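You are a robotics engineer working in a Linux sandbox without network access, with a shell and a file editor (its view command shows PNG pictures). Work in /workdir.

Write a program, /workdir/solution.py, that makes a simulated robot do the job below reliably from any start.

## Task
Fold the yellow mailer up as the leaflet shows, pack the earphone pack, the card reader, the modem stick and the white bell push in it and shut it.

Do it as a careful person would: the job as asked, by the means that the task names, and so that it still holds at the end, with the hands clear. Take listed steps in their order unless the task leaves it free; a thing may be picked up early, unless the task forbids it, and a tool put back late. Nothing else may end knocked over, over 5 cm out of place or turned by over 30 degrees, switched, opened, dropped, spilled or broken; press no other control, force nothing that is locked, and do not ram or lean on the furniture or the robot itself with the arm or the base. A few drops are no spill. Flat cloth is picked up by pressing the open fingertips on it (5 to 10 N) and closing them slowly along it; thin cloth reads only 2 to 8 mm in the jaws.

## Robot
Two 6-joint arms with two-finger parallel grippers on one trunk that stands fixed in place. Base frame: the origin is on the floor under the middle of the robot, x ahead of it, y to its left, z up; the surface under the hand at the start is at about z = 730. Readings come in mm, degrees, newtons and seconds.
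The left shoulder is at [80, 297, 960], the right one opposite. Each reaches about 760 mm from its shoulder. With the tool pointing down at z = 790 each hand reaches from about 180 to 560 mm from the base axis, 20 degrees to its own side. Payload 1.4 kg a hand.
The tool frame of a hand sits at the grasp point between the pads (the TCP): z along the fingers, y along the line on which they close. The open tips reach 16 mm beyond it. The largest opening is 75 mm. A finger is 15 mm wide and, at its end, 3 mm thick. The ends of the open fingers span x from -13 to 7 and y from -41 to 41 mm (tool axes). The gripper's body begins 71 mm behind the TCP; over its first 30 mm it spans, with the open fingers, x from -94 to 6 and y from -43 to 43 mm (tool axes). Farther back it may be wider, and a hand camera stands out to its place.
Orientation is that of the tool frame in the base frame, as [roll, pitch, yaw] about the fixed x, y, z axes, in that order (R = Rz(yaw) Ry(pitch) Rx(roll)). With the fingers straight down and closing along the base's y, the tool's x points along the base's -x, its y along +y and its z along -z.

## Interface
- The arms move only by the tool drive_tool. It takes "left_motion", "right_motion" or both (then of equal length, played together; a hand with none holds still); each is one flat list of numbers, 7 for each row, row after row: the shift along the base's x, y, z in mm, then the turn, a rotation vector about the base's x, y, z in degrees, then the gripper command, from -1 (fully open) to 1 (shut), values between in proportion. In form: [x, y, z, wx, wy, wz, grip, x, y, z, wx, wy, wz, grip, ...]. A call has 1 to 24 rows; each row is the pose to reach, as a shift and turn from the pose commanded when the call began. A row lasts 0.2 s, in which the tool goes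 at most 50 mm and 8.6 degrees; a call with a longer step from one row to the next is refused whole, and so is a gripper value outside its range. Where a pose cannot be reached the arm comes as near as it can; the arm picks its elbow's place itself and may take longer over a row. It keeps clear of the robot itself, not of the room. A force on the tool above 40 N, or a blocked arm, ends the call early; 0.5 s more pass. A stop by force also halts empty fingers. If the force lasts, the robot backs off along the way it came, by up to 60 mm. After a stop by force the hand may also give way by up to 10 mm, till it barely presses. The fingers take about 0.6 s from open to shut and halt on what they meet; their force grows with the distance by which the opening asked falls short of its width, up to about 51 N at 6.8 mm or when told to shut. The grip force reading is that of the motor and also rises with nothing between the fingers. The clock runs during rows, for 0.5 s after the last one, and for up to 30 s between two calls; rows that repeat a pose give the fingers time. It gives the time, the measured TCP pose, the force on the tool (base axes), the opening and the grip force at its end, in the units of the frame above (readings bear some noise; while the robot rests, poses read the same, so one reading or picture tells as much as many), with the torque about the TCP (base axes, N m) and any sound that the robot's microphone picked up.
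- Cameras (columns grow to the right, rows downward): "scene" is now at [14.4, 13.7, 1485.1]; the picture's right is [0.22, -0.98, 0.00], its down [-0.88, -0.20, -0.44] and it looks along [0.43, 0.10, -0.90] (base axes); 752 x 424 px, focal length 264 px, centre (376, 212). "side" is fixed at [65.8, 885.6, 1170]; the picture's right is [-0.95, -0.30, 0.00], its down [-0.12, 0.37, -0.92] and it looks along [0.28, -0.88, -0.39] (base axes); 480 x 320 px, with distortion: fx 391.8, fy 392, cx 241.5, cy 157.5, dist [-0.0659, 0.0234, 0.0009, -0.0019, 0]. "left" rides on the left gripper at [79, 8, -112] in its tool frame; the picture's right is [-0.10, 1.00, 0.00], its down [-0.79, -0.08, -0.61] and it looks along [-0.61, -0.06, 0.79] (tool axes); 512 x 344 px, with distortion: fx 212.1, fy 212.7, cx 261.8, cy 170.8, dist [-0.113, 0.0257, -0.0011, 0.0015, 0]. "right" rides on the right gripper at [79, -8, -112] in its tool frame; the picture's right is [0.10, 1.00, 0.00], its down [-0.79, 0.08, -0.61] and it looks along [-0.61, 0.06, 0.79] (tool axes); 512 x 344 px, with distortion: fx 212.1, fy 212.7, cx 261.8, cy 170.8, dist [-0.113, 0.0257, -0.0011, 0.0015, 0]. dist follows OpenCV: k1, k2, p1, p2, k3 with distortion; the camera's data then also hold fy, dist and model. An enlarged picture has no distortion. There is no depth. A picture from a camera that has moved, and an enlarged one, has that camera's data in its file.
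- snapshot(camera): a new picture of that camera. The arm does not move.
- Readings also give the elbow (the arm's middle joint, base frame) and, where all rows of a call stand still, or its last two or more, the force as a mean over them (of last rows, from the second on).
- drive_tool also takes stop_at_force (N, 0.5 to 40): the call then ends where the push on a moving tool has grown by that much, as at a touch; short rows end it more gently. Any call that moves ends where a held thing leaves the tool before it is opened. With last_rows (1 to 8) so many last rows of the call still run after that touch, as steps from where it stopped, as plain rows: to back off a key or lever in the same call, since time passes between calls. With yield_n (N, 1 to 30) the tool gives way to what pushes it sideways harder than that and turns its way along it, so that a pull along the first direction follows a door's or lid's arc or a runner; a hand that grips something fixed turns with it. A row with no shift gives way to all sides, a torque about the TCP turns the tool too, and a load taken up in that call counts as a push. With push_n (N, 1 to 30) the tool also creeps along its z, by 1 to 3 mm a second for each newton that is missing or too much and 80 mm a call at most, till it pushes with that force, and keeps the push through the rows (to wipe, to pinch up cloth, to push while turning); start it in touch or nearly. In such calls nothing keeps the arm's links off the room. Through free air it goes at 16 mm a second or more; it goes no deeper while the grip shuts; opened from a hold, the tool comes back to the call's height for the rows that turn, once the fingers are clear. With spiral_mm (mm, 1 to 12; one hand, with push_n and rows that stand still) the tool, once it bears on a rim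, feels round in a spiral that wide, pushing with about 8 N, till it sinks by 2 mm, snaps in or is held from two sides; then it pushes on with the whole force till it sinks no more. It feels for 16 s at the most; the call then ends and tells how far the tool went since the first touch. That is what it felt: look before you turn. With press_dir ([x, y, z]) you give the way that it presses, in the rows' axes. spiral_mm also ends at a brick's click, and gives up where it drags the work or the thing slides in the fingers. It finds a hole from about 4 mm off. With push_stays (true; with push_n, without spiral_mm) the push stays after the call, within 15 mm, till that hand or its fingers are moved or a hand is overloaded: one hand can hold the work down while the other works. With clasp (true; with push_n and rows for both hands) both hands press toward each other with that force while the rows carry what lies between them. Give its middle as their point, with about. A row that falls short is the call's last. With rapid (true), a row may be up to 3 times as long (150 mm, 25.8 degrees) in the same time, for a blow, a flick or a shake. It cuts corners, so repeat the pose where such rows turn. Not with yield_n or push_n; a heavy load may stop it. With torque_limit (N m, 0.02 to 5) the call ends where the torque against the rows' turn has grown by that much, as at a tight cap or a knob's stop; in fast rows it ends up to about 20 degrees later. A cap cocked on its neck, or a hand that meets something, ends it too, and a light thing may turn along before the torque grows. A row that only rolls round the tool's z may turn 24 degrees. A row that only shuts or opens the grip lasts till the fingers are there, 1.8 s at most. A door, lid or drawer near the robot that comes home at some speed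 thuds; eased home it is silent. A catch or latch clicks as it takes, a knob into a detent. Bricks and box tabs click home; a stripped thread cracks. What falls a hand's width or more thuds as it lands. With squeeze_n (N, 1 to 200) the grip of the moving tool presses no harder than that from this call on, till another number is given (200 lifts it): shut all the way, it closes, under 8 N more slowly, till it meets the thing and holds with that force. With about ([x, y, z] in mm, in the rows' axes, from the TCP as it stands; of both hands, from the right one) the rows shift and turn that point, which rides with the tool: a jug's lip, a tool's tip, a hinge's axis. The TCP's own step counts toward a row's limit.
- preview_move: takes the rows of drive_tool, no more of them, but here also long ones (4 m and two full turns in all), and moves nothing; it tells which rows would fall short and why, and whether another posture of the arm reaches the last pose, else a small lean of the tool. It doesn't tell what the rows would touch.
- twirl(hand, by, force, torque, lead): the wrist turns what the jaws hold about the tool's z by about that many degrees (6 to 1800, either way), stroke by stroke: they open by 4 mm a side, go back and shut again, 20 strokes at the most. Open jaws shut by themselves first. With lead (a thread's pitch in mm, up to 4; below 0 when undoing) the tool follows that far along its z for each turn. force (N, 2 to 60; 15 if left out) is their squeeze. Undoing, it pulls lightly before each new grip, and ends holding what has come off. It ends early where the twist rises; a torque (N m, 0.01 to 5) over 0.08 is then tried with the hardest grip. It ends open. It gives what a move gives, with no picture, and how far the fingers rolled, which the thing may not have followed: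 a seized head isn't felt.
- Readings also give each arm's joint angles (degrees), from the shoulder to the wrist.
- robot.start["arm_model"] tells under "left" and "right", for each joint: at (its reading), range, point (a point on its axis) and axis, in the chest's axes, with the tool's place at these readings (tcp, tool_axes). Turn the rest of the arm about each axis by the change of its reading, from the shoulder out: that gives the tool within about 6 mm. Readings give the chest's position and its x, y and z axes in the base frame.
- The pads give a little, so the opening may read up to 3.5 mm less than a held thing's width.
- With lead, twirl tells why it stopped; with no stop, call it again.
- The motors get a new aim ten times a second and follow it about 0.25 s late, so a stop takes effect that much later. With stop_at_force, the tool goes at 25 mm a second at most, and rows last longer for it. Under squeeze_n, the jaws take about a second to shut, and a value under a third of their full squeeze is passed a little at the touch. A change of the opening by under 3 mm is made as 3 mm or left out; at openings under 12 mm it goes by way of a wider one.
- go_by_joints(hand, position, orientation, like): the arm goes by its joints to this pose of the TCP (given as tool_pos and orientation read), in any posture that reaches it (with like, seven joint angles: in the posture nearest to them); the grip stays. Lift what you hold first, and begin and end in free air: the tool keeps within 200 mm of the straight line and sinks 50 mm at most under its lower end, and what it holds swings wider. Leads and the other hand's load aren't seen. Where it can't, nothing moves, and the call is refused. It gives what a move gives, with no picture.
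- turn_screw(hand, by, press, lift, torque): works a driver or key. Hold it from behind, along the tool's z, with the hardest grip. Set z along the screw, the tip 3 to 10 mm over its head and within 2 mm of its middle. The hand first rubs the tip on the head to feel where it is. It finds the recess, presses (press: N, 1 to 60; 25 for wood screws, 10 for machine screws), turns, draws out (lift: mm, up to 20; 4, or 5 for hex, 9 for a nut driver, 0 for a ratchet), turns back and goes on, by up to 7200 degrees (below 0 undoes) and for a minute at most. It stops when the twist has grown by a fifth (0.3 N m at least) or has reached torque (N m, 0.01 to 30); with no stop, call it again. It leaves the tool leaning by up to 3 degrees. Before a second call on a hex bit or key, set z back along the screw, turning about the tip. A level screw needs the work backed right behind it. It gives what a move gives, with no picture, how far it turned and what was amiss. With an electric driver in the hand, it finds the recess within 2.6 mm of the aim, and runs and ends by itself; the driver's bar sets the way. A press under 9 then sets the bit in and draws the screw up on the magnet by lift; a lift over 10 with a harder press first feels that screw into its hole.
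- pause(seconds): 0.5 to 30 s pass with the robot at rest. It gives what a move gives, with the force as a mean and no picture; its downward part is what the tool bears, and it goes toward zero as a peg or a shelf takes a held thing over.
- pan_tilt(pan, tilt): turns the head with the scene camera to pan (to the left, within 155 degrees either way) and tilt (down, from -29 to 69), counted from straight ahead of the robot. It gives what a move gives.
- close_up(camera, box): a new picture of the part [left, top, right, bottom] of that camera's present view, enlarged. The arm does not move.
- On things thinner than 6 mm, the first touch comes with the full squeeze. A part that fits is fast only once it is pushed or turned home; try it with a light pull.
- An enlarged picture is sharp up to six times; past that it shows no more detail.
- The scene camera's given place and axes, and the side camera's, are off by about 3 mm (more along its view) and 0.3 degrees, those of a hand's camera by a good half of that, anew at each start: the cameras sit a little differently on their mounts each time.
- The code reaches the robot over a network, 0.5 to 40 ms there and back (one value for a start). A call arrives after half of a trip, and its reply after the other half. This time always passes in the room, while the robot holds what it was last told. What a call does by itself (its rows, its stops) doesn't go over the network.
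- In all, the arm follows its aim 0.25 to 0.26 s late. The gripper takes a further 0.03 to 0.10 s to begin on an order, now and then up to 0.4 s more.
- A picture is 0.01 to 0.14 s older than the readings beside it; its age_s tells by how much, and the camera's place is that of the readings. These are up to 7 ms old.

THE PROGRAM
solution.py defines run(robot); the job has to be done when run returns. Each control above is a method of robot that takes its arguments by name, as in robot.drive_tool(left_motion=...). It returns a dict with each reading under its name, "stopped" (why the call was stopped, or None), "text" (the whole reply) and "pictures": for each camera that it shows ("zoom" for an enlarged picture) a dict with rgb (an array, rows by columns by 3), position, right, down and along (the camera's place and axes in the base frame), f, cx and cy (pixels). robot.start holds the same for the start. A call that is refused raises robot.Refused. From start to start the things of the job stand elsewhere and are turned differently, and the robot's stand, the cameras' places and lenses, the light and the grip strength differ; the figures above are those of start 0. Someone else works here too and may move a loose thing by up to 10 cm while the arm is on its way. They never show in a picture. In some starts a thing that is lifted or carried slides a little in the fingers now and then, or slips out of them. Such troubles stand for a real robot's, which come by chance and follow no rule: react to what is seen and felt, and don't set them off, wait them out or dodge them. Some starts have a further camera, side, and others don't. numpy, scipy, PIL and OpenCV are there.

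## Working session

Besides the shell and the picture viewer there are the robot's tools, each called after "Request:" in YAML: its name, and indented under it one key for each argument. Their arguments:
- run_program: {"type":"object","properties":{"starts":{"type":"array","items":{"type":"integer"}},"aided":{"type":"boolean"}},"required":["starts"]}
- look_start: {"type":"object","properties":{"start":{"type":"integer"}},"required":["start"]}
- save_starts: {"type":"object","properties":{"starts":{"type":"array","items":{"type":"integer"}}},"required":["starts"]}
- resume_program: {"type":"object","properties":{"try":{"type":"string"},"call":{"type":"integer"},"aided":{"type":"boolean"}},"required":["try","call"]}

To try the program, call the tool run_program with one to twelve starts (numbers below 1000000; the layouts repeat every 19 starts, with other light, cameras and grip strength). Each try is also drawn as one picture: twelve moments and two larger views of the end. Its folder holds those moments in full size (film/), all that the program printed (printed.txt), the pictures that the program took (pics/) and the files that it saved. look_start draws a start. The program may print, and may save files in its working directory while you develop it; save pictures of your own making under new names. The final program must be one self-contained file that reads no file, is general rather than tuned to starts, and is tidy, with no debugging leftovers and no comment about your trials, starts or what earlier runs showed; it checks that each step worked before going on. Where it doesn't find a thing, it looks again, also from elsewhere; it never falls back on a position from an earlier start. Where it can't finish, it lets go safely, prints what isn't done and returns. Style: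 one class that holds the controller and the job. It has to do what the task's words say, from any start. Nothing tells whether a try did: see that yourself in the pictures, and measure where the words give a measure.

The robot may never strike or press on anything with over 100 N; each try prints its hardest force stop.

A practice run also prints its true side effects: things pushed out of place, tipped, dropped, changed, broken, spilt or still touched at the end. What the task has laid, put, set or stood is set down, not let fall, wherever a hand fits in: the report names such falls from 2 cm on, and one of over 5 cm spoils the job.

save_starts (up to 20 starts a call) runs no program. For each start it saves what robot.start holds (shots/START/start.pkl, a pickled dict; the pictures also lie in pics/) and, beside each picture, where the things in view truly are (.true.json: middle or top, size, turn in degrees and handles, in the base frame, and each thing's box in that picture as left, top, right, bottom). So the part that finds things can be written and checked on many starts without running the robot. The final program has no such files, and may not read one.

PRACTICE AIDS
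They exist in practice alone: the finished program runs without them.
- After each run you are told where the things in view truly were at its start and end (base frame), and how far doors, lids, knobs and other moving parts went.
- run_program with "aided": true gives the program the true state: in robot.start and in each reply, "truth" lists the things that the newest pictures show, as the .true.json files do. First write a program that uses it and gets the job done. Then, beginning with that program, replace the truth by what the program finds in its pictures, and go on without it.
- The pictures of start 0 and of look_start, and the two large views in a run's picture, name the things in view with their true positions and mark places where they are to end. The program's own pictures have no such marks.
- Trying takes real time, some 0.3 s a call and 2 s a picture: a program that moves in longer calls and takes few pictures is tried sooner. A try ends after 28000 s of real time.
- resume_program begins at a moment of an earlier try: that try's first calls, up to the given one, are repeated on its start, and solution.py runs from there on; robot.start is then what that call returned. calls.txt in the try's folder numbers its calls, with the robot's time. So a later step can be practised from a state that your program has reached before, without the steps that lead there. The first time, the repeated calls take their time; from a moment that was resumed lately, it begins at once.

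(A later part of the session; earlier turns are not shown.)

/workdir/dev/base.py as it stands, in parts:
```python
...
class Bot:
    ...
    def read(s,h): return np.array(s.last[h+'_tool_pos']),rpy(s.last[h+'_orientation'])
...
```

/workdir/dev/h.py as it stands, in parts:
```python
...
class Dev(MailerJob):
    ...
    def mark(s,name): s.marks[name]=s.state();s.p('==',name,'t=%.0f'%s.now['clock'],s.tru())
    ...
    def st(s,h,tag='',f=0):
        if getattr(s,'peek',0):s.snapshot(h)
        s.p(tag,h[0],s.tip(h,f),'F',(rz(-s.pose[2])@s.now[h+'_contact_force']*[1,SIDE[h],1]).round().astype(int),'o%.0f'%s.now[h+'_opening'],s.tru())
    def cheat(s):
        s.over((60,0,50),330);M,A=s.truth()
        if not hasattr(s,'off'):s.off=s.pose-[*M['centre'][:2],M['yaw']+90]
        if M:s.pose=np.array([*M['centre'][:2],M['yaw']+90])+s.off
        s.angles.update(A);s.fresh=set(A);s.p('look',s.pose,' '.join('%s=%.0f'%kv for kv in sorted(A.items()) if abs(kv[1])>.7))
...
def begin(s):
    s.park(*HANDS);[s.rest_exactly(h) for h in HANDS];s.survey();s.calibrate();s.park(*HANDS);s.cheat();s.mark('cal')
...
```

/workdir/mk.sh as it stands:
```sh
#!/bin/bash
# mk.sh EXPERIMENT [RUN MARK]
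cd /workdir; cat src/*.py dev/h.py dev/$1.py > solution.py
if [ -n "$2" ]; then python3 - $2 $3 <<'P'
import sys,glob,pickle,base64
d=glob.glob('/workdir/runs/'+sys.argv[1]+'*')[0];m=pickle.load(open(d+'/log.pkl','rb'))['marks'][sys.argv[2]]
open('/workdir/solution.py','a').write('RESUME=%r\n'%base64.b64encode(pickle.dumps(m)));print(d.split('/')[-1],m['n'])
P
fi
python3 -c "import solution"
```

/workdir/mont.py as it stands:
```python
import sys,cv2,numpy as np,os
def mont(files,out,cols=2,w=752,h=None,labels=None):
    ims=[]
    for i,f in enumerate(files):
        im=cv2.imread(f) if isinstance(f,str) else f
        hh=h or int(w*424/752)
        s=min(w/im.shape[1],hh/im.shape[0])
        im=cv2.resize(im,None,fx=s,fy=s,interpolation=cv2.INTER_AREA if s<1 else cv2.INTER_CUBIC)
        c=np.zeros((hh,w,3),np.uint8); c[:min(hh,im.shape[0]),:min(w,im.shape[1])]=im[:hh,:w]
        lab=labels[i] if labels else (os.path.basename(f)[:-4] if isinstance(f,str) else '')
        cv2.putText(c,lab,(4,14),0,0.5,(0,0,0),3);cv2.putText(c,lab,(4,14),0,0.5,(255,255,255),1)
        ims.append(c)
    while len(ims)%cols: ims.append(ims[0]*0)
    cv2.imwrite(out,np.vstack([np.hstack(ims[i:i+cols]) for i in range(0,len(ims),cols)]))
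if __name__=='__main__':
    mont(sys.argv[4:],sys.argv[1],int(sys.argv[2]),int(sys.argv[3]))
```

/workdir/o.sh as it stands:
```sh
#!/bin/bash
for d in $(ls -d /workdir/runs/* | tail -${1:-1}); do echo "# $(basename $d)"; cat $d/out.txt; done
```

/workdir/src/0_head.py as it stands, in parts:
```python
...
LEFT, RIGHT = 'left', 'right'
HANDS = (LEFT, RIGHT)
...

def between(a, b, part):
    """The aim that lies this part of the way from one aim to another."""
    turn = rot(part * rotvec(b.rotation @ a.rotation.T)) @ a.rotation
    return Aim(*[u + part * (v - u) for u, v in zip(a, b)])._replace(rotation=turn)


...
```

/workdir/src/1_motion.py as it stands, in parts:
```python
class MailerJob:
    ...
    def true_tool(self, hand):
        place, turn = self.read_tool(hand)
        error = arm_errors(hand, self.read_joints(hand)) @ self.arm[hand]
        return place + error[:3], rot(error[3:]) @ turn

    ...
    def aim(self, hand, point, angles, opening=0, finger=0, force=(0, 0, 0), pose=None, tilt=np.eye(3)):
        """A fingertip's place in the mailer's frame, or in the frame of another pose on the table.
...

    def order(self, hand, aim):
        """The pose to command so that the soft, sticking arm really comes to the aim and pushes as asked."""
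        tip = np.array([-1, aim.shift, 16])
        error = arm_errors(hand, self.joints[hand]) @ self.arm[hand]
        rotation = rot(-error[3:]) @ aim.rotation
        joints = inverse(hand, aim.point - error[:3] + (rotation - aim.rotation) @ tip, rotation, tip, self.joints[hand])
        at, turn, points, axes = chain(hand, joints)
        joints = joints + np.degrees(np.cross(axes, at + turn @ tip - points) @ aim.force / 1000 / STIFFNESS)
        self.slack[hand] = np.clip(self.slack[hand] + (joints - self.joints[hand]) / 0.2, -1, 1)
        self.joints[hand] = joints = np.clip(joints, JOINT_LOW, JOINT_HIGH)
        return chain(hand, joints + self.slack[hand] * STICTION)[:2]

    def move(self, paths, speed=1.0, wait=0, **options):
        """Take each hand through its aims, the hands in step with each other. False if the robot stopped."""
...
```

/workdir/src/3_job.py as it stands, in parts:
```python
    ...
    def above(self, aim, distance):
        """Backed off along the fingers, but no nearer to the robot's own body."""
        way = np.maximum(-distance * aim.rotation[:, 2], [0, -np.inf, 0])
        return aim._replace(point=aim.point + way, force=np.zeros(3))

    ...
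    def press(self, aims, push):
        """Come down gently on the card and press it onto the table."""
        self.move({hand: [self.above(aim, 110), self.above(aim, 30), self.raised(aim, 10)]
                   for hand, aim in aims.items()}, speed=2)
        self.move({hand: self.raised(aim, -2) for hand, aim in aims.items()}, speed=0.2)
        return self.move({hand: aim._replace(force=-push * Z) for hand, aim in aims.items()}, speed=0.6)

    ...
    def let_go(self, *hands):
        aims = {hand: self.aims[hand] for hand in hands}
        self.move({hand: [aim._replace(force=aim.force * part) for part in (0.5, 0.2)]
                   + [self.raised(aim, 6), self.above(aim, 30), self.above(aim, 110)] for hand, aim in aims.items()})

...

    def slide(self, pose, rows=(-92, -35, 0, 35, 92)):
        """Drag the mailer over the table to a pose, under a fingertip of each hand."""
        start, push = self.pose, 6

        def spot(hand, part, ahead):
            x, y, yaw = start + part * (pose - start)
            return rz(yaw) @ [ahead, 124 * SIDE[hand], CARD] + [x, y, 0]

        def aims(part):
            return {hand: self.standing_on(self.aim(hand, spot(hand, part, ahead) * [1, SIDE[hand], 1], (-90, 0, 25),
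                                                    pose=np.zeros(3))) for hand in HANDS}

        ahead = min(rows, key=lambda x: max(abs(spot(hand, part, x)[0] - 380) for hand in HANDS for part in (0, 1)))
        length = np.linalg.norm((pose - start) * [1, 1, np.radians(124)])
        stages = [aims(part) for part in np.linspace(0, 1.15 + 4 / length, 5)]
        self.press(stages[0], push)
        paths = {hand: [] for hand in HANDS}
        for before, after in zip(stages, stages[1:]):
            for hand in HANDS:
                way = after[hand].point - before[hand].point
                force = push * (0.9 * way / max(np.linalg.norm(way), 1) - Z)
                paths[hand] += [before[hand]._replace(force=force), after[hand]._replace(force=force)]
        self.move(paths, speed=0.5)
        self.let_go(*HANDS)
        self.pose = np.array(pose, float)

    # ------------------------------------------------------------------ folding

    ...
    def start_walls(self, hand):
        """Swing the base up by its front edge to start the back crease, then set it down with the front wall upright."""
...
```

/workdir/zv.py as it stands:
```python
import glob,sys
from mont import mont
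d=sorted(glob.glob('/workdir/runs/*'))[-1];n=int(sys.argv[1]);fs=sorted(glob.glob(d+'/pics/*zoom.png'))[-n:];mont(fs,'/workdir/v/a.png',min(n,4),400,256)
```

Request:
resume_program:
  try: "056_start6"
  call: 279
  aided: true

```text
start 6: the program ran to its end; ended at 481 s after 58 calls; force stops 0; side effects: none; picture: runs/057_start6/film.png
truly, at the start (base frame, mm): yellow mailer middle [389.0, -10.0, 731.0], turned -91.0 degrees; earphone pack middle [549.0, -370.0, 738.0], turned 3.0 degrees; yellow mailer inside top [393.0, -11.0, 733.0], turned -91.0 degrees; card reader middle [543.0, -234.0, 738.0], turned -74.0 degrees; modem stick middle [475.0, 277.0, 738.0], turned 90.0 degrees; white bell push middle [624.0, 239.0, 739.0], turned 139.0 degrees; yellow mailer right wall top middle [384.0, -175.0, 731.0], turned to 0.0 degrees (shut 90.0, open 0.0); yellow mailer right inner wall middle [384.0, -210.0, 731.0], turned to 0.0 degrees (shut 90.0, open 0.0); yellow mailer right outer wall middle [385.0, -140.0, 731.0], turned to 0.0 degrees (shut 90.0, open 0.0); yellow mailer right front ear middle [294.0, -130.0, 731.0], turned to -0.0 degrees (shut 90.0, open 0.0); yellow mailer right back ear middle [477.0, -135.0, 731.0], turned to 0.0 degrees (shut 90.0, open 0.0); yellow mailer front wall middle [296.0, -8.0, 731.0], turned to 0.0 degrees (shut 90.0, open 0.0); yellow mailer back wall middle [482.0, -13.0, 731.0], turned to -0.0 degrees (shut 90.0, open 0.0); yellow mailer right lid wing middle [571.0, -126.0, 731.0], turned to 0.0 degrees (shut 90.0, open 0.0); yellow mailer lid middle [573.0, -15.0, 731.0], turned to -0.0 degrees (shut 90.0, open 0.0); yellow mailer left front ear middle [300.0, 114.0, 731.0], turned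 to -0.0 degrees (shut 90.0, open 0.0)
truly, at the end (base frame, mm): yellow mailer middle [417.0, 8.0, 731.0], turned -90.0 degrees; earphone pack middle [549.0, -370.0, 738.0], turned 3.0 degrees; card reader middle [543.0, -234.0, 738.0], turned -74.0 degrees; modem stick middle [475.0, 277.0, 738.0], turned 90.0 degrees; white bell push middle [624.0, 239.0, 739.0], turned 139.0 degrees; yellow mailer left wall top middle [416.0, 103.0, 795.0], turned to 88.4 degrees (shut 90.0, open 0.0); yellow mailer left front ear middle [382.0, 103.0, 762.0], turned to 89.5 degrees (shut 90.0, open 0.0); yellow mailer left outer wall middle [416.0, 106.0, 763.0], turned to 89.6 degrees (shut 90.0, open 0.0); yellow mailer right wall top middle [417.0, -87.0, 795.0], turned to 83.6 degrees (shut 90.0, open 0.0); yellow mailer left inner wall middle [416.0, 99.0, 764.0], turned to 91.0 degrees (shut 90.0, open 0.0); yellow mailer left lid wing middle [417.0, 91.0, 769.0], turned to 99.0 degrees (shut 90.0, open 0.0); yellow mailer right outer wall middle [417.0, -91.0, 763.0], turned to 89.6 degrees (shut 90.0, open 0.0); yellow mailer right inner wall middle [417.0, -84.0, 764.0], turned to 95.7 degrees (shut 90.0, open 0.0); yellow mailer right lid wing middle [417.0, -77.0, 769.0], turned to 95.5 degrees (shut 90.0, open 0.0); yellow mailer front wall middle [355.0, 8.0, 763.0], turned to 89.2 degrees (shut 90.0, open 0.0); yellow mailer tuck flap middle [358.0, 8.0, 762.0], turned to 88.6 degrees (shut 90.0, open 0.0)
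truly, parts that move: yellow mailer right wall top turns from 90 (shut) to 0 (open) degrees: 0 at the start, 0 to 83.6 on the way, 83.6 at the end; yellow mailer right inner wall turns from 90 (shut) to 0 (open) degrees: 0 at the start, 0 to 95.9 on the way, 95.7 at the end; yellow mailer right outer wall turns from 90 (shut) to 0 (open) degrees: 0 at the start, 0 to 89.6 on the way, 89.6 at the end; yellow mailer right front ear turns from 90 (shut) to 0 (open) degrees: -0 at the start, -0 to -0 on the way, -0 at the end; yellow mailer right back ear turns from 90 (shut) to 0 (open) degrees: 0 at the start, 0 to 89.5 on the way, 89.5 at the end; yellow mailer front wall turns from 90 (shut) to 0 (open) degrees: 0 at the start, 0 to 90.5 on the way, 89.2 at the end; yellow mailer back wall turns from 90 (shut) to 0 (open) degrees: -0 at the start, -0 to 91.2 on the way, 91.2 at the end; yellow mailer right lid wing turns from 90 (shut) to 0 (open) degrees: 0 at the start, 0 to 95.6 on the way, 95.5 at the end
```

```bash
cd /workdir && ./o.sh && python3 zv.py 5
```

```text
# 057_start6
284 pf0 l [ 62.3  23.4 215.2] F [ 7 -3  7] o2 M[405, 5, 732],0,t0 lwi=99 rwi=96
286 pf25 l [ 38.8  23.6 211.2] F [ 4 -1  7] o2 M[407, 4, 732],0,t0 fl=16 lwi=99 li=7 rwi=96
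288 pf50 l [ 31.6  22.9 202.4] F [ 2 -1  5] o2 M[411, 3, 732],0,t1 fl=43 lwi=99 li=8 rwi=96
290 pf82 l [ 21.6  23.6 185.8] F [0 0 7] o2 M[411, 3, 732],0,t0 fl=76 lwi=99 li=7 rwi=96
290 == pinched t=433 M[411, 3, 732],0,t0 fl=76 lwi=99 li=7 rwi=96
292 up90 [ 25.5  22.  185. ] l [ 20.6  24.6 185.9] F [-1 -1  7] o2 M[411, 3, 732],-1,t0 fl=76 lwi=99 li=8 rwi=96
294 up100 [ 25.8  22.  178.7] l [ 19.8  23.9 177.6] F [-2  2  6] o12 M[411, 4, 732],-1,t0 fl=95 lwi=99 li=7 rwi=96
296 up112 [ 27.6  22.  171.4] l [ 23.7  25.3 172.9] F [-3  0  4] o20 M[411, 4, 732],-1,t0 fl=108 lwi=99 li=7 rwi=96
298 up124 [ 30.8  22.  164.6] l [ 30.2  25.  170.7] F [-3  2  4] o28 M[411, 4, 733],-1,t1 fl=116 lwi=99 li=6 rwi=96
300 up132 [ 33.7  22.  160.5] l [ 35.5  25.  171. ] F [-2  0  5] o28 M[411, 4, 735],-1,t3 fl=116 lwi=99 li=6 rwi=96
304 off l [ -6.8  48.8 193.1] F [ 2  1 -2] o32 M[411, 3, 731],-1,t0 fl=68 lwi=99 li=2 rwi=96
306 look [412.9   0.6  -1.6] back=90 flap=68 front=90 left back ear=90 left front ear=90 left inner=91 left outer=90 left top=88 left wing=99 lid=2 right back ear=90 right front ear=90 right inner=96 right outer=90 right top=84 right wing=96
306 == flap t=450 M[411, 3, 731],-1,t0 fl=68 lwi=99 li=2 rwi=96
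308 astride l [ 40.4  46.1 183.5] F [-12   0  -1] o75 M[411, 3, 731],-1,t0 fl=68 lwi=99 li=2 rwi=96
312 roll1,73 [ 43.   45.  181.5] l [ 40.1  45.5 170.8] F [-3  0  2] o56 M[411, 3, 732],-1,t0 fl=88 lwi=99 li=4 rwi=96
314 roll4,95 [ 35.5  45.  171.5] l [ 27.9  43.9 161.4] F [7 0 2] o51 M[411, 3, 731],-1,t0 fl=102 lwi=99 li=10 rwi=96
316 roll7,114 [ 31.7  45.  161.8] l [ 20.5  43.7 155.9] F [5 2 4] o42 M[409, 3, 731],-1,t0 fl=115 lwi=99 li=14 rwi=96
318 roll25,114 [  4.   45.  148.4] l [ -3.5  44.  142.3] F [ 4 -1  2] o42 M[409, 3, 731],-1,t0 fl=116 lwi=99 li=29
320 roll42,114 [-18.  45. 128.] l [-22.8  45.4 123.3] F [3 0 0] o42 M[410, 4, 731],-1,t0 fl=115 lwi=99 li=44
322 roll56,114 [-31.   45.  106.8] l [-34.3  46.5 100.8] F [1 0 4] o42 M[413, 5, 731],-1,t0 fl=113 lwi=99 li=59
324 roll67,114 [-37.4  45.   88.4] l [-41.   48.6  82.3] F [0 1 6] o42 M[414, 8, 731],0,t0 fl=110 lwi=99 li=71
325 == tucked t=467 M[414, 8, 731],0,t0 fl=110 lwi=99 li=71 rwi=96
327 shut l [-18.2  45.7  96.5] F [0 0 0] o55 M[418, 7, 731],0,t0 fl=103 lwi=99 li=71 rwi=96
329 shut l [-27.   46.9  74.8] F [-4  2  3] o58 M[417, 7, 731],0,t0 fl=93 lwi=99 li=86 rwi=96
331 shut l [-27.1  47.1  66.9] F [-4  2  9] o57 M[417, 8, 731],0,t0 fl=89 lwi=99 li=91 rwi=96
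333 shut l [-27.6  47.9  65.6] F [ 1  2 16] o57 M[417, 8, 731],0,t0 fl=89 lwi=99 li=91 rwi=96
336 look [418.9   5.6  -0.6] back=91 flap=89 front=89 left back ear=90 left front ear=90 left inner=91 left outer=90 left top=88 left wing=99 lid=91 right back ear=90 right front ear=90 right inner=96 right outer=90 right top=84 right wing=96
337 end t=481 real=96
```

View /workdir/v/a.png

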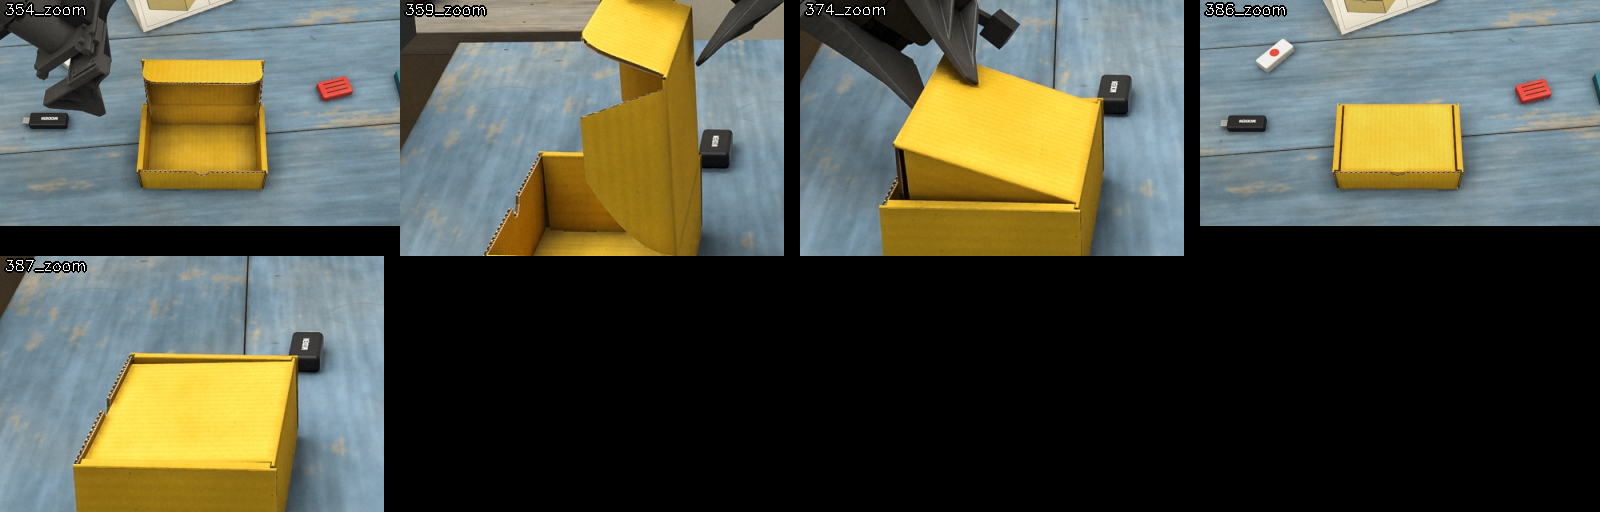

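```bash
cd /workdir && for k in 7 17 12; do echo "# $k"; cut -c1-150 runs/029_start$k/out.txt | head -32; done; cat runs/044_start6/out.txt runs/046_start6/out.txt | cut -c1-170; cat dev/y1.py; python3 - <<'E'
from mont import mont
import glob
mont([glob.glob(f'/workdir/shots/{k}/pics/*scene.png')[0] for k in (7,17,5,8)],'/workdir/v/a.png',2,700,395)
E
```

```text
# 7
32 look [240.1 -50.1 -24.4] 
32 == cal t=27 M[236, -48, 731],-25,t0 
39 look [294.1  11.9 -24.4] 
46 look [312.1  18.9 -29.4] 
53 look [313.1  16.9 -29.4] 
53 == slid t=63 M[309, 19, 732],-30,t0 
56 hold r [109.4  27.4   8. ] F [ 1  3 25] o0 M[309, 19, 732],-30,t0 
58 STOP None ["row 1 (row 1: the arm would meet the robot's body; short by 11.0 mm and 0.0 degrees)"]
59 STOP None ["row 1 (row 1: the arm would meet the robot's body; short by 14.0 mm and 1.0 degrees)"]
59 pushed 11 l [-134.7   81.8   66.4] F [0 0 2] o65 M[309, 20, 732],-30,t0 
60 STOP None ["row 1 (row 1: the arm would meet the robot's body; short by 8.0 mm and 0.0 degrees)"]
60 lift l [-134.6   81.7   66.4] F [0 0 3] o65 M[309, 20, 732],-30,t0 
61 STOP stopped in row 3 (right hand): the force on the tool passed its limit at 41 N (the readings are from after the stop); the commanded pose is no
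61 up l [-136.1   82.3   62. ] F [ 3 -1  0] o65 M[311, 20, 732],-30,t0 
62 off l [-133.6   81.7   49.5] F [ 6  0 -3] o65 M[311, 20, 732],-30,t0 
63 STOP None ["row 4 (row 4: the arm would meet the robot's body; short by 2.0 mm and 4.0 degrees)"]
63 hook l [-131.4   79.6   40.3] F [ 3 -2 -1] o55 M[311, 20, 732],-30,t0 
64 swung l [ 48.1  69.3 160.6] F [-12  -1  -2] o45 M[311, 20, 732],-30,t0 
69 alone l [ 49.1  63.2 156.3] F [2 0 0] o0 M[311, 19, 732],-30,t0 
70 down l [-66.1  64.4  33.3] F [0 0 4] o0 M[311, 19, 732],-30,t0 
71 carried l [-61.1  63.1  36.7] F [-4  6  2] o0 M[311, 19, 732],-30,t0 
72 tilted l [-48.2  66.7  26.5] F [-4  2  2] o0 M[311, 19, 732],-30,t0 
78 look [315.1  16.9 -29.4] 
78 == started t=104 M[311, 19, 732],-30,t0 
81 hold r [21.9 61.2  5.8] F [-2  5 27] o0 M[313, 21, 731],-30,t0 
83 STOP None ["row 2 (row 2: the arm would meet the robot's body; short by 5.0 mm and 0.0 degrees)"]
83 over front l [-98.   52.4  38.2] F [0 1 4] o35 M[313, 21, 731],-30,t0 
84 held l [-98.1  52.3  38.2] F [1 1 4] o35 M[313, 21, 731],-30,t0 
86 left l [-80.5  83.2 142.5] F [-1 -2 -4] o35 M[313, 21, 731],-30,t0 
90 look [317.1  18.9 -29.4] 
90 == front t=128 M[313, 21, 731],-30,t0 
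91 STOP None ["row 5 (row 5: the arm would meet the robot's body; short by 10.0 mm and 2.0 degrees)"]
# 17
32 look [304.3 -36.4  -0.1] 
32 == cal t=27 M[308, -35, 731],0,t0 
39 look [311.3  15.6 -20.1] 
46 look [308.3  29.6 -25.1] 
53 look [311.3  29.6 -26.1] 
53 == slid t=61 M[315, 31, 732],-26,t0 
56 hold r [110.1  25.    7.2] F [ 1  2 24] o0 M[315, 31, 732],-26,t0 
58 STOP None ["row 1 (row 1: the arm would meet the robot's body; short by 11.0 mm and 0.0 degrees)"]
59 STOP None ["row 1 (row 1: the arm would meet the robot's body; short by 13.0 mm and 1.0 degrees)"]
59 pushed 11 l [-134.6   79.2   65.7] F [1 1 3] o66 M[315, 31, 732],-26,t0 
60 STOP None ["row 1 (row 1: the arm would meet the robot's body; short by 8.0 mm and 1.0 degrees)"]
60 lift l [-134.6   79.2   65.7] F [0 0 2] o66 M[315, 31, 732],-26,t0 
61 STOP stopped in row 4 (right hand): the force on the tool passed its limit at 42 N (the readings are from after the stop); the commanded pose is no
61 up l [-126.8   79.9   63.7] F [ 5 -1 -1] o66 M[317, 32, 732],-25,t0 
62 off l [-135.3   79.2   48.6] F [ 5 -1 -2] o66 M[317, 32, 732],-25,t0 
63 STOP None ["row 4 (row 4: the arm would meet the robot's body; short by 3.0 mm and 6.0 degrees)"]
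63 hook l [-132.1   78.6   42.1] F [ 4 -2 -1] o55 M[317, 32, 732],-25,t0 
64 swung l [ 45.7  70.8 155.5] F [-11   0  -1] o45 M[317, 32, 732],-25,t0 
69 alone l [ 48.1  62.4 154.9] F [ 1  0 -1] o0 M[317, 31, 732],-25,t0 
70 down l [-66.4  66.5  32.3] F [0 1 3] o0 M[317, 31, 732],-25,t0 
71 carried l [-60.1  62.8  34.9] F [-1  2  0] o0 M[317, 31, 732],-25,t0 
72 tilted l [-47.7  67.2  25.2] F [-6  2  0] o0 M[317, 31, 732],-25,t0 
78 look [313.3  29.6 -25.1] 
78 == started t=102 M[317, 31, 732],-25,t0 
81 hold r [20.5 59.9  7.4] F [-1  6 23] o0 M[318, 32, 731],-25,t0 
83 STOP None ["row 2 (row 2: the arm would meet the robot's body; short by 9.0 mm and 0.0 degrees)"]
83 over front l [-100.4   55.1   41. ] F [0 2 3] o35 M[318, 32, 731],-25,t0 
84 held l [-100.4   55.1   41. ] F [-1  2  2] o35 M[318, 33, 731],-25,t0 
86 left l [-79.3  83.6 143.8] F [ 0 -1 -4] o35 M[318, 33, 731],-25,t0 
90 look [314.3  31.6 -25.1] 
90 == front t=126 M[318, 33, 731],-25,t0 
91 STOP None ["row 6 (row 6: the arm would meet the robot's body; short by 22.0 mm and 7.0 degrees)"]
# 12
32 look [406.3  63.7  18.3] 
32 == cal t=28 M[413, 63, 731],18,t0 
39 look [364.3 -16.3  18.3] 
39 == slid t=40 M[371, -17, 732],18,t0 
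42 hold l [109.5  26.2   3. ] F [ 1  0 21] o0 M[371, -17, 732],18,t0 
45 pushed 11 r [-122.5   78.4   -1.6] F [-12   0   5] o66 M[371, -17, 731],18,t0 fr=1
46 lift r [-116.3   79.6   42.3] F [-9  1 -1] o66 M[374, -17, 745],19,t12 ba=12 fr=4
47 up r [-81.5  79.8 115.5] F [-13   2   2] o66 M[384, -14, 768],19,t36 ba=36 fr=6
48 off r [-134.8   80.2   47.4] F [ 5 -1  0] o66 M[373, -18, 743],19,t11 ba=10 fr=1
49 hook r [-117.7   74.3    8.3] F [-1 -2 -5] o45 M[373, -18, 738],19,t6 ba=6
50 swung r [ 35.6  71.2 165.8] F [-14   1  -1] o45 M[420, -2, 792],19,t79 ba=79 fr=5
54 alone r [ 40.8  63.4 151.3] F [-1  1  0] o2 M[422, -1, 793],18,t80 ba=80 fr=7
55 down r [-63.   63.5  34.3] F [0 1 4] o2 M[371, -17, 734],18,t2 ba=35 fr=87
56 carried r [-50.6  60.   39.3] F [ 5 -2  0] o2 M[377, 3, 737],0,t5 ba=35 fr=82
57 tilted r [-40.8  63.5  29.3] F [-5  2  4] o2 M[373, 2, 732],0,t0 ba=35 fr=114
62 look [352.3  -2.3  -0.7] back=35 front=59
62 == started t=87 M[359, -3, 732],-1,t0 
65 hold l [19.1 62.6  3.9] F [ 2  2 22] o0 M[359, -3, 731],-1,t0 ba=35 fr=59
67 over front r [-8.  48.9 37.8] F [-9  5 10] o35 M[359, -3, 731],-1,t0 ba=35 fr=139 lfea=-6 rfea=-6
68 held r [-7.8 48.9 37.5] F [-7  2  9] o35 M[359, -3, 731],-1,t0 ba=35 fr=139 lfea=-9 rfea=-9
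70 left r [-75.7  85.3 145.7] F [-1  1 -4] o35 M[359, -3, 731],-1,t0 ba=35 fr=81 lfea=-1 rfea=-1
73 look [352.3  -2.3  -0.7] back=35 front=81 left front ear=-1 right front ear=-1
73 == front t=111 M[359, -3, 732],-1,t0 lfea=-1 rfea=-1
76 hold l [ -3.6 196.    4.8] F [-2  3 26] o75 M[359, -3, 732],-1,t0 ba=34 fr=81 lfea=-1
78 over back r [-75.6 104.2  91.2] F [ 6 -1  1] o40 M[359, -3, 732],-1,t0 lbea=-1 lfea=-1 li=13 rfea=-1 rwi=8
79 held r [-75.7 104.2  91. ] F [3 0 2] o40 M[359, -3, 732],-1,t0 lbea=-4 lfea=-1 li=11 rfea=-1 rwi=8
81 left r [ 79.3 173.2 224.3] F [-4 -1 -4] o40 M[359, -3, 732],-1,t0 lbea=-1 lfea=-1 li=1 rbea=-1 rwi=2
83 look [352.3  -2.3  -0.7] back=78 front=81 left back ear=-1 left front ear=-1 lid=1 right back ear=-1 right front ear=-1 right wing=2
83 == back t=136 M[359, -3, 732],-1,t0 ba=78 fr=81 lbea=-1 lfea=-1 li=1
83 end t=136 real=289
134 lifted r [-48.   47.3  88.4] F [-6  2  0] o2 M[351, 1, 758],0,t22 ba=59 fr=78 lbea=91 lfea=93 rbea=90 rfea=92 rou=2
137 under l [  6.8 214.   20.8] F [1 3 2] o0 M[350, -1, 758],0,t22 fr=78 rou=2
140 down r [-61.1  46.7  38.8] F [-5  4 16] o2 M[352, -1, 732],0,t0 fr=89 lin=6 lou=13 lto=7
140 [351.   -2.3   0.4] 41.871334372434724
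144 b45 l [ 20.2  61.8 101.4] F [ 0  3 -3] o70 M[352, -1, 732],0,t0 fr=89 lin=13 lou=90 lto=39 lwi=1
146 b90 l [26.5 44.7 75.7] F [-1  3  5] o58 M[352, -2, 731],0,t0 ba=60 fr=89 lin=66 lou=90 lto=24 lwi=1
146 == b90 t=255 M[352, -2, 731],0,t0 ba=60 fr=89 lin=66 lou=90 lto=24 lwi=1
152 back r [ 57.3 105.8 150.9] F [7 0 1] o40 M[349, -1, 731],-1,t0 ba=91 fr=82 lin=62 lou=90 lto=32 lwi=1
154 b170 l [22.4 94.3 25.7] F [-1 -3  3] o15 M[348, -6, 731],-2,t0 ba=90 fr=82 lin=123 lou=90 lto=49 lwi=1 li=1
156 clamp l [22.1 89.7 24.2] F [ 0 -1  9] o9 M[349, -7, 733],-2,t1 ba=90 fr=82 lin=121 lou=90 lto=59 lwi=1 li=1
158 left back l [22.4 89.8 24.1] F [-2 -1 10] o9 M[349, -6, 733],-2,t1 ba=90 fr=82 lin=120 lou=90 lto=60 lwi=1 li=1
158 == clamped t=270 M[349, -6, 733],-2,t1 ba=90 fr=82 lin=120 lou=90 lto=60 lwi=1 li=1
163 front l [25.6 94.7 23.8] F [ 0 -1  8] o9 M[357, -1, 732],0,t0 ba=90 fr=89 lin=119 lou=90 lto=61 lwi=1
165 squeezed0 l [25.9 93.3 24.6] F [-1  2 -2] o9 M[357, -1, 732],0,t0 ba=90 fr=89 lin=119 lou=90 lto=61 lwi=1
165 == sq0 t=279 M[357, -1, 732],0,t0 ba=90 fr=89 lin=119 lou=90 lto=61 lwi=1
168 press l [15.3 95.  11. ] F [-1  1 21] o14 M[355, 0, 731],1,t0 ba=83 fr=90 lin=108 lou=90 lto=69
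170 squeezed l [15.1 95.7 11. ] F [-1  2 20] o8 M[355, 0, 731],1,t0 ba=83 fr=90 lin=111 lou=90 lto=69
173 open l [20.5 95.3 20.9] F [ 1 -1 -5] o40 M[353, 6, 733],1,t1 ba=82 fr=91 lin=104 lou=89 lto=55 rou=1
179 look [351.9  -2.4   0.4] back=78 front=82 left back ear=88 left front ear=90 left inner=69 left outer=52 left top=39 left wing=1 right back ear=89 right front ear=92
179 == side1 t=294 M[350, 0, 731],1,t0 lin=69 lou=52 lto=39 lwi=1
179 end t=294 real=223
170 lifted r [-64.5  80.5 130.8] F [-1 -1 -3] o30 M[350, 1, 755],-1,t4 ba=90 fr=89 lin=119 lou=90 lto=61
172 beside r [  7.8 253.6  16.7] F [-2 -2  3] o0 M[350, 1, 755],-1,t4 ba=90 fr=89 lin=119 lou=90 lto=61
174 under r [  4.5 214.6  18. ] F [1 3 1] o0 M[350, 1, 755],-1,t4 ba=90 fr=89 lin=119 lou=90 lto=61
177 down l [14.2 96.5 23.3] F [ 0  0 13] o9 M[355, 0, 733],0,t1 ba=90 fr=89 lin=119 lou=90 lto=61 rin=6 rou=12 rto=6
177 [356.7  -1.4  -0.6] [16.4 94.6 24.6]
180 up r [ 14.6 102.7 111. ] F [-2  3  2] o70 M[355, 1, 733],0,t1 lin=119 lou=90 lto=61 rin=6 rou=85 rto=6
180 == up t=293 M[355, 1, 733],0,t1 lin=119 lou=90 lto=61 rin=6 rou=85 rto=6
182 b45 r [14.6 67.4 96.9] F [-1  3 -3] o64 M[355, 1, 732],0,t0 lin=119 lou=90 lto=61 rin=12 rou=90 rto=42
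184 b90 r [15.6 51.7 61.4] F [-2  4  2] o58 M[355, 1, 731],0,t0 lin=119 lou=90 lto=61 rin=11 rou=90 rto=92
186 b120 r [11.  49.4 35.3] F [-2  2  3] o52 M[355, 1, 731],0,t0 ba=90 fr=89 lin=119 lou=90 lto=61 rin=31 rou=90 rto=99
188 b150 r [12.6 65.2 19.3] F [-1 -2  5] o35 M[355, 1, 731],0,t0 ba=90 fr=89 lin=119 lou=90 lto=61 rin=54 rou=90 rto=99
190 b170 r [14.4 80.  18.4] F [-3 -1 14] o19 M[356, 2, 731],0,t0 ba=90 lin=119 lou=90 lto=61 rin=94 rou=90 rto=75
191 STOP stopped in row 1 (right hand): the held thing left the tool; the commanded pose is now the measured one []
191 UNFINISHED stop
191 end t=304 real=64
def experiment(s):
    s.peek=1;s.mute=('ear','wing');L,R=LEFT,RIGHT;s.strict=False
    seat=lambda o,f,z=20:s.aim(L,(20,95,z),(0,0,40),o,0,(0,0,-f))
    s.move({L:seat(0,0,24)},wait=4,squeeze_n=9);s.st(L,'light')
    for f,z in((8,18),(15,12),(20,12),(25,12),(29,12)):
        s.move({L:seat(0,f,z)},speed=.3,wait=5);s.st(L,'press%d'%f)
    s.over((0,80,50),110)
    s.move({L:seat(0,29,12)},wait=6,squeeze_n=6);s.st(L,'sq6')
    s.move({L:seat(0,29,12)},wait=6,squeeze_n=200);s.st(L,'sq200')
    s.move({L:seat(0,0,16)},wait=2);s.move({L:seat(30,0,16)},wait=3);s.st(L,'open')
```

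View /workdir/v/a.png

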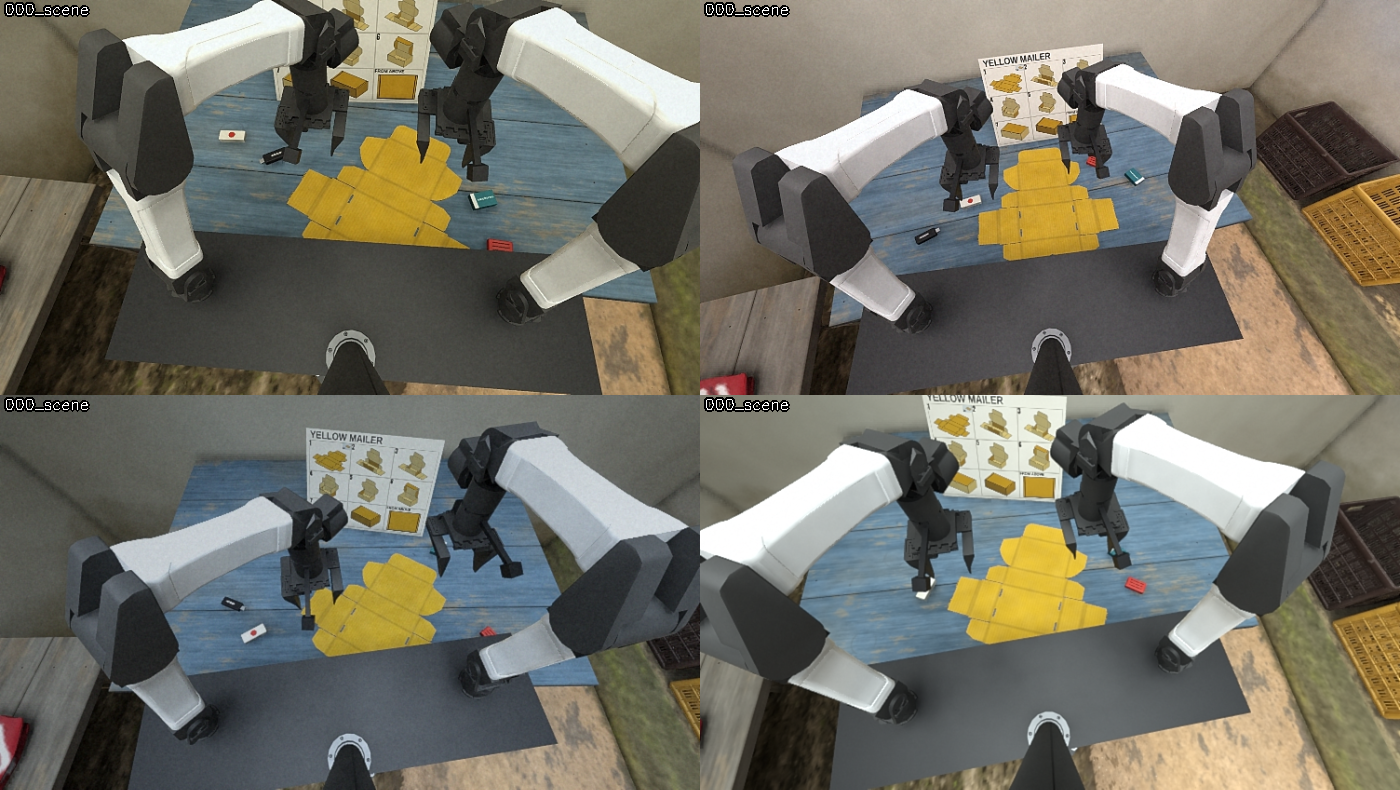

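```bash
cd /workdir && python3 - <<'E'
t=open('src/3_job.py').read()
old=t[t.index('    def slide('):t.index('    # ------------------------------------------------------------------ folding')]
new='''    def slide(self, pose):
        """Carry the flat blank over the table, with a fingertip in the notch at each side of its waist."""
        start, push = self.pose, 6

        def aims(part, x=130, y=113):
            return {hand: self.aim(hand, (x, y, 0.5), (0, 14, 3), pose=start + part * (pose - start)) for hand in HANDS}

        self.press(aims(0, 137, 137), push)
        for stages in ([aims(0)], [aims(part) for part in (0.25, 0.5, 0.75, 1)]):
            paths = {hand: [] for hand in HANDS}
            for hand, path in paths.items():
                before = self.aims[hand]
                for after in (stage[hand] for stage in stages):
                    force = push * (0.7 * unit(after.point - before.point) - Z)
                    path += [before._replace(force=force), after._replace(force=force)]
                    before = after
            self.move(paths, speed=0.4)
            self.st(LEFT, 'slide');self.st(RIGHT, 'slide')
            self.pose = np.array(pose, float)
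        self.settle(*HANDS)
        self.st(LEFT, 'settled');self.st(RIGHT, 'settled')
        self.let_go(*HANDS)

    def settle(self, *hands, within=3, most=5):
        """Lean harder toward the aims until the fingertips have got there, as seen from above."""
        given = {hand: self.aims[hand].force for hand in hands}
        for _ in range(4):
            misses = {hand: self.miss(hand) * [1, 1, 0] for hand in hands}
            if max(np.linalg.norm(miss) for miss in misses.values()) < within:
                break
            self.move({hand: self.aims[hand]._replace(
                force=np.clip(self.aims[hand].force + 0.25 * miss, given[hand] - most, given[hand] + most))
                for hand, miss in misses.items()}, speed=0.3)

'''
open('src/3_job.py','w').write(t.replace(old,new))
t=open('src/0_head.py').read()
t=t.replace('def between(','''def unit(vector):
    return vector / max(np.linalg.norm(vector), 1e-6)


def between(''')
open('src/0_head.py','w').write(t)
t=open('src/1_motion.py').read()
t=t.replace('    def order(','''    def miss(self, hand):
        """The way from where the aimed fingertip is to where it should be."""
        place, turn = self.true_tool(hand)
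        return self.aims[hand].point - place - turn @ [-1, self.aims[hand].shift, 16]

    def order(''')
open('src/1_motion.py','w').write(t)
E
cat > dev/s1.py <<'E'
def experiment(s):
    begin(s);L,R=place(s)
    s.start_walls(L);s.cheat();s.mark('started')
E
./mk.sh s1; ls runs/029_start17
```

```text
calls.txt
film.png
log.pkl
out.txt
printed.txt
solution.py
```

Request:
run_program:
  starts: [7,17]
  aided: true

```text
start 7: the program ran to its end; ended at 102 s after 78 calls; force stops 0; side effects: spares box back is still touched; picture: runs/058_start7/film.png
truly, at the start (base frame, mm): yellow mailer middle [236.0, -48.0, 731.0], turned -115.0 degrees; earphone pack middle [321.0, -312.0, 738.0], turned -74.0 degrees; yellow mailer inside top [240.0, -50.0, 733.0], turned -115.0 degrees; card reader middle [200.0, -342.0, 738.0], turned -95.0 degrees; modem stick middle [410.0, 236.0, 738.0], turned 118.0 degrees; white bell push middle [465.0, 358.0, 739.0], turned 92.0 degrees; yellow mailer left wall top middle [305.0, 102.0, 731.0], turned to 0.0 degrees (shut 90.0, open 0.0); yellow mailer left inner wall middle [319.0, 133.0, 731.0], turned to 0.0 degrees (shut 90.0, open 0.0); yellow mailer left outer wall middle [290.0, 70.0, 731.0], turned to 0.0 degrees (shut 90.0, open 0.0); yellow mailer left back ear middle [371.0, 25.0, 731.0], turned to 0.0 degrees (shut 90.0, open 0.0); yellow mailer left front ear middle [204.0, 101.0, 731.0], turned to -0.0 degrees (shut 90.0, open 0.0); yellow mailer right back ear middle [269.0, -197.0, 731.0], turned to 0.0 degrees (shut 90.0, open 0.0); yellow mailer back wall middle [321.0, -87.0, 731.0], turned to -0.0 degrees (shut 90.0, open 0.0); yellow mailer right lid wing middle [359.0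, -225.0, 731.0], turned to 0.0 degrees (shut 90.0, open 0.0); yellow mailer lid middle [404.0, -125.0, 731.0], turned to -0.0 degrees (shut 90.0, open 0.0); yellow mailer right outer wall middle [182.0, -166.0, 731.0], turned to 0.0 degrees (shut 90.0, open 0.0)
truly, at the end (base frame, mm): yellow mailer middle [313.0, 21.0, 732.0], turned -126.0 degrees; earphone pack middle [321.0, -312.0, 738.0], turned -74.0 degrees; yellow mailer inside top [316.0, 18.0, 733.0], turned -126.0 degrees; card reader middle [200.0, -342.0, 738.0], turned -95.0 degrees; modem stick middle [437.0, 258.0, 738.0], turned 165.0 degrees; white bell push middle [465.0, 358.0, 739.0], turned 92.0 degrees; yellow mailer back wall middle [388.0, -34.0, 731.0], turned to 0.2 degrees (shut 90.0, open 0.0); yellow mailer left front ear middle [310.0, 174.0, 732.0], turned to -0.1 degrees (shut 90.0, open 0.0); yellow mailer lid middle [462.0, -87.0, 732.0], turned to 0.2 degrees (shut 90.0, open 0.0); yellow mailer front wall middle [237.0, 75.0, 732.0], turned to -0.1 degrees (shut 90.0, open 0.0); yellow mailer right back ear middle [315.0, -132.0, 732.0], turned to 0.1 degrees (shut 90.0, open 0.0); yellow mailer right lid wing middle [399.0, -177.0, 732.0], turned to 0.2 degrees (shut 90.0, open 0.0); yellow mailer left outer wall middle [389.0, 126.0, 732.0], turned to 0.1 degrees (shut 90.0, open 0.0); yellow mailer left wall top middle [409.0, 155.0, 732.0], turned to -0.0 degrees (shut 90.0, open 0.0); yellow mailer right outer wall middle [237.0, -85.0, 732.0], turned to 0.0 degrees (shut 90.0, open 0.0); yellow mailer left back ear middle [459.0, 66.0, 732.0], turned to 0.0 degrees (shut 90.0, open 0.0)
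truly, parts that move: yellow mailer left wall top turns from 90 (shut) to 0 (open) degrees: 0 at the start, 0 to 0 on the way, -0 at the end; yellow mailer left inner wall turns from 90 (shut) to 0 (open) degrees: 0 at the start, 0 to 0 on the way, -0 at the end; yellow mailer left outer wall turns from 90 (shut) to 0 (open) degrees: 0 at the start, 0 to 0.1 on the way, 0.1 at the end; yellow mailer left back ear turns from 90 (shut) to 0 (open) degrees: 0 at the start, 0 to 0 on the way, 0 at the end; yellow mailer left front ear turns from 90 (shut) to 0 (open) degrees: -0 at the start, -0.1 to -0 on the way, -0.1 at the end; yellow mailer right back ear turns from 90 (shut) to 0 (open) degrees: 0 at the start, 0 to 0.1 on the way, 0.1 at the end; yellow mailer back wall turns from 90 (shut) to 0 (open) degrees: -0 at the start, -0 to 12.4 on the way, 0.2 at the end; yellow mailer right lid wing turns from 90 (shut) to 0 (open) degrees: 0 at the start, 0 to 0.2 on the way, 0.2 at the end

start 17: the program ran to its end; ended at 138 s after 96 calls; force stops 0; side effects: none; picture: runs/058_start17/film.png
truly, at the start (base frame, mm): yellow mailer middle [308.0, -35.0, 731.0], turned -90.0 degrees; earphone pack middle [434.0, -368.0, 738.0], turned 27.0 degrees; yellow mailer inside top [312.0, -35.0, 733.0], turned -90.0 degrees; card reader middle [516.0, -239.0, 738.0], turned 56.0 degrees; modem stick middle [305.0, 356.0, 738.0], turned -66.0 degrees; white bell push middle [408.0, 220.0, 739.0], turned 103.0 degrees; yellow mailer right back ear middle [399.0, -158.0, 731.0], turned to 0.0 degrees (shut 90.0, open 0.0); yellow mailer right outer wall middle [307.0, -165.0, 731.0], turned to 0.0 degrees (shut 90.0, open 0.0); yellow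 mailer right wall top middle [307.0, -200.0, 731.0], turned to 0.0 degrees (shut 90.0, open 0.0); yellow mailer left wall top middle [309.0, 129.0, 731.0], turned to 0.0 degrees (shut 90.0, open 0.0); yellow mailer left inner wall middle [309.0, 164.0, 731.0], turned to 0.0 degrees (shut 90.0, open 0.0); yellow mailer left outer wall middle [309.0, 95.0, 731.0], turned to 0.0 degrees (shut 90.0, open 0.0); yellow mailer back wall middle [401.0, -36.0, 731.0], turned to -0.0 degrees (shut 90.0, open 0.0); yellow mailer right inner wall middle [307.0, -235.0, 731.0], turned to 0.0 degrees (shut 90.0, open 0.0); yellow mailer right lid wing middle [493.0, -147.0, 731.0], turned to 0.0 degrees (shut 90.0, open 0.0); yellow mailer left front ear middle [217.0, 88.0, 731.0], turned to -0.0 degrees (shut 90.0, open 0.0)
truly, at the end (base frame, mm): yellow mailer middle [322.0, 26.0, 733.0], turned -126.0 degrees; earphone pack middle [434.0, -368.0, 738.0], turned 27.0 degrees; yellow mailer inside top [325.0, 24.0, 735.0], turned -126.0 degrees; card reader middle [516.0, -250.0, 738.0], turned 57.0 degrees; modem stick middle [305.0, 356.0, 738.0], turned -66.0 degrees; white bell push middle [445.0, 250.0, 739.0], turned 146.0 degrees; yellow mailer left front ear middle [322.0, 178.0, 746.0], turned to 0.0 degrees (shut 90.0, open 0.0); yellow mailer right lid wing middle [405.0, -172.0, 750.0], turned to 0.2 degrees (shut 90.0, open 0.0); yellow mailer left inner wall middle [439.0, 187.0, 734.0], turned to 0.0 degrees (shut 90.0, open 0.0); yellow mailer left wall top middle [419.0, 159.0, 734.0], turned to 0.0 degrees (shut 90.0, open 0.0); yellow mailer right back ear middle [324.0, -127.0, 736.0], turned to 0.1 degrees (shut 90.0, open 0.0); yellow mailer right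 inner wall middle [204.0, -135.0, 733.0], turned to -0.7 degrees (shut 90.0, open 0.0); yellow mailer left outer wall middle [399.0, 131.0, 733.0], turned to 0.4 degrees (shut 90.0, open 0.0); yellow mailer right wall top middle [225.0, -107.0, 734.0], turned to -0.6 degrees (shut 90.0, open 0.0); yellow mailer front wall middle [249.0, 79.0, 747.0], turned to 20.6 degrees (shut 90.0, open 0.0); yellow mailer right outer wall middle [245.0, -79.0, 734.0], turned to 0.6 degrees (shut 90.0, open 0.0)
truly, parts that move: yellow mailer right back ear turns from 90 (shut) to 0 (open) degrees: 0 at the start, 0 to 0.5 on the way, 0.1 at the end; yellow mailer right outer wall turns from 90 (shut) to 0 (open) degrees: 0 at the start, 0 to 0.8 on the way, 0.6 at the end; yellow mailer right wall top turns from 90 (shut) to 0 (open) degrees: 0 at the start, -1.1 to 0 on the way, -0.6 at the end; yellow mailer left wall top turns from 90 (shut) to 0 (open) degrees: 0 at the start, 0 to 0 on the way, 0 at the end; yellow mailer left inner wall turns from 90 (shut) to 0 (open) degrees: 0 at the start, 0 to 0 on the way, 0 at the end; yellow mailer left outer wall turns from 90 (shut) to 0 (open) degrees: 0 at the start, 0 to 0.6 on the way, 0.4 at the end; yellow mailer back wall turns from 90 (shut) to 0 (open) degrees: -0 at the start, -0 to 34.5 on the way, 10 at the end; yellow mailer right inner wall turns from 90 (shut) to 0 (open) degrees: 0 at the start, -0.7 to 0 on the way, -0.7 at the end
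```

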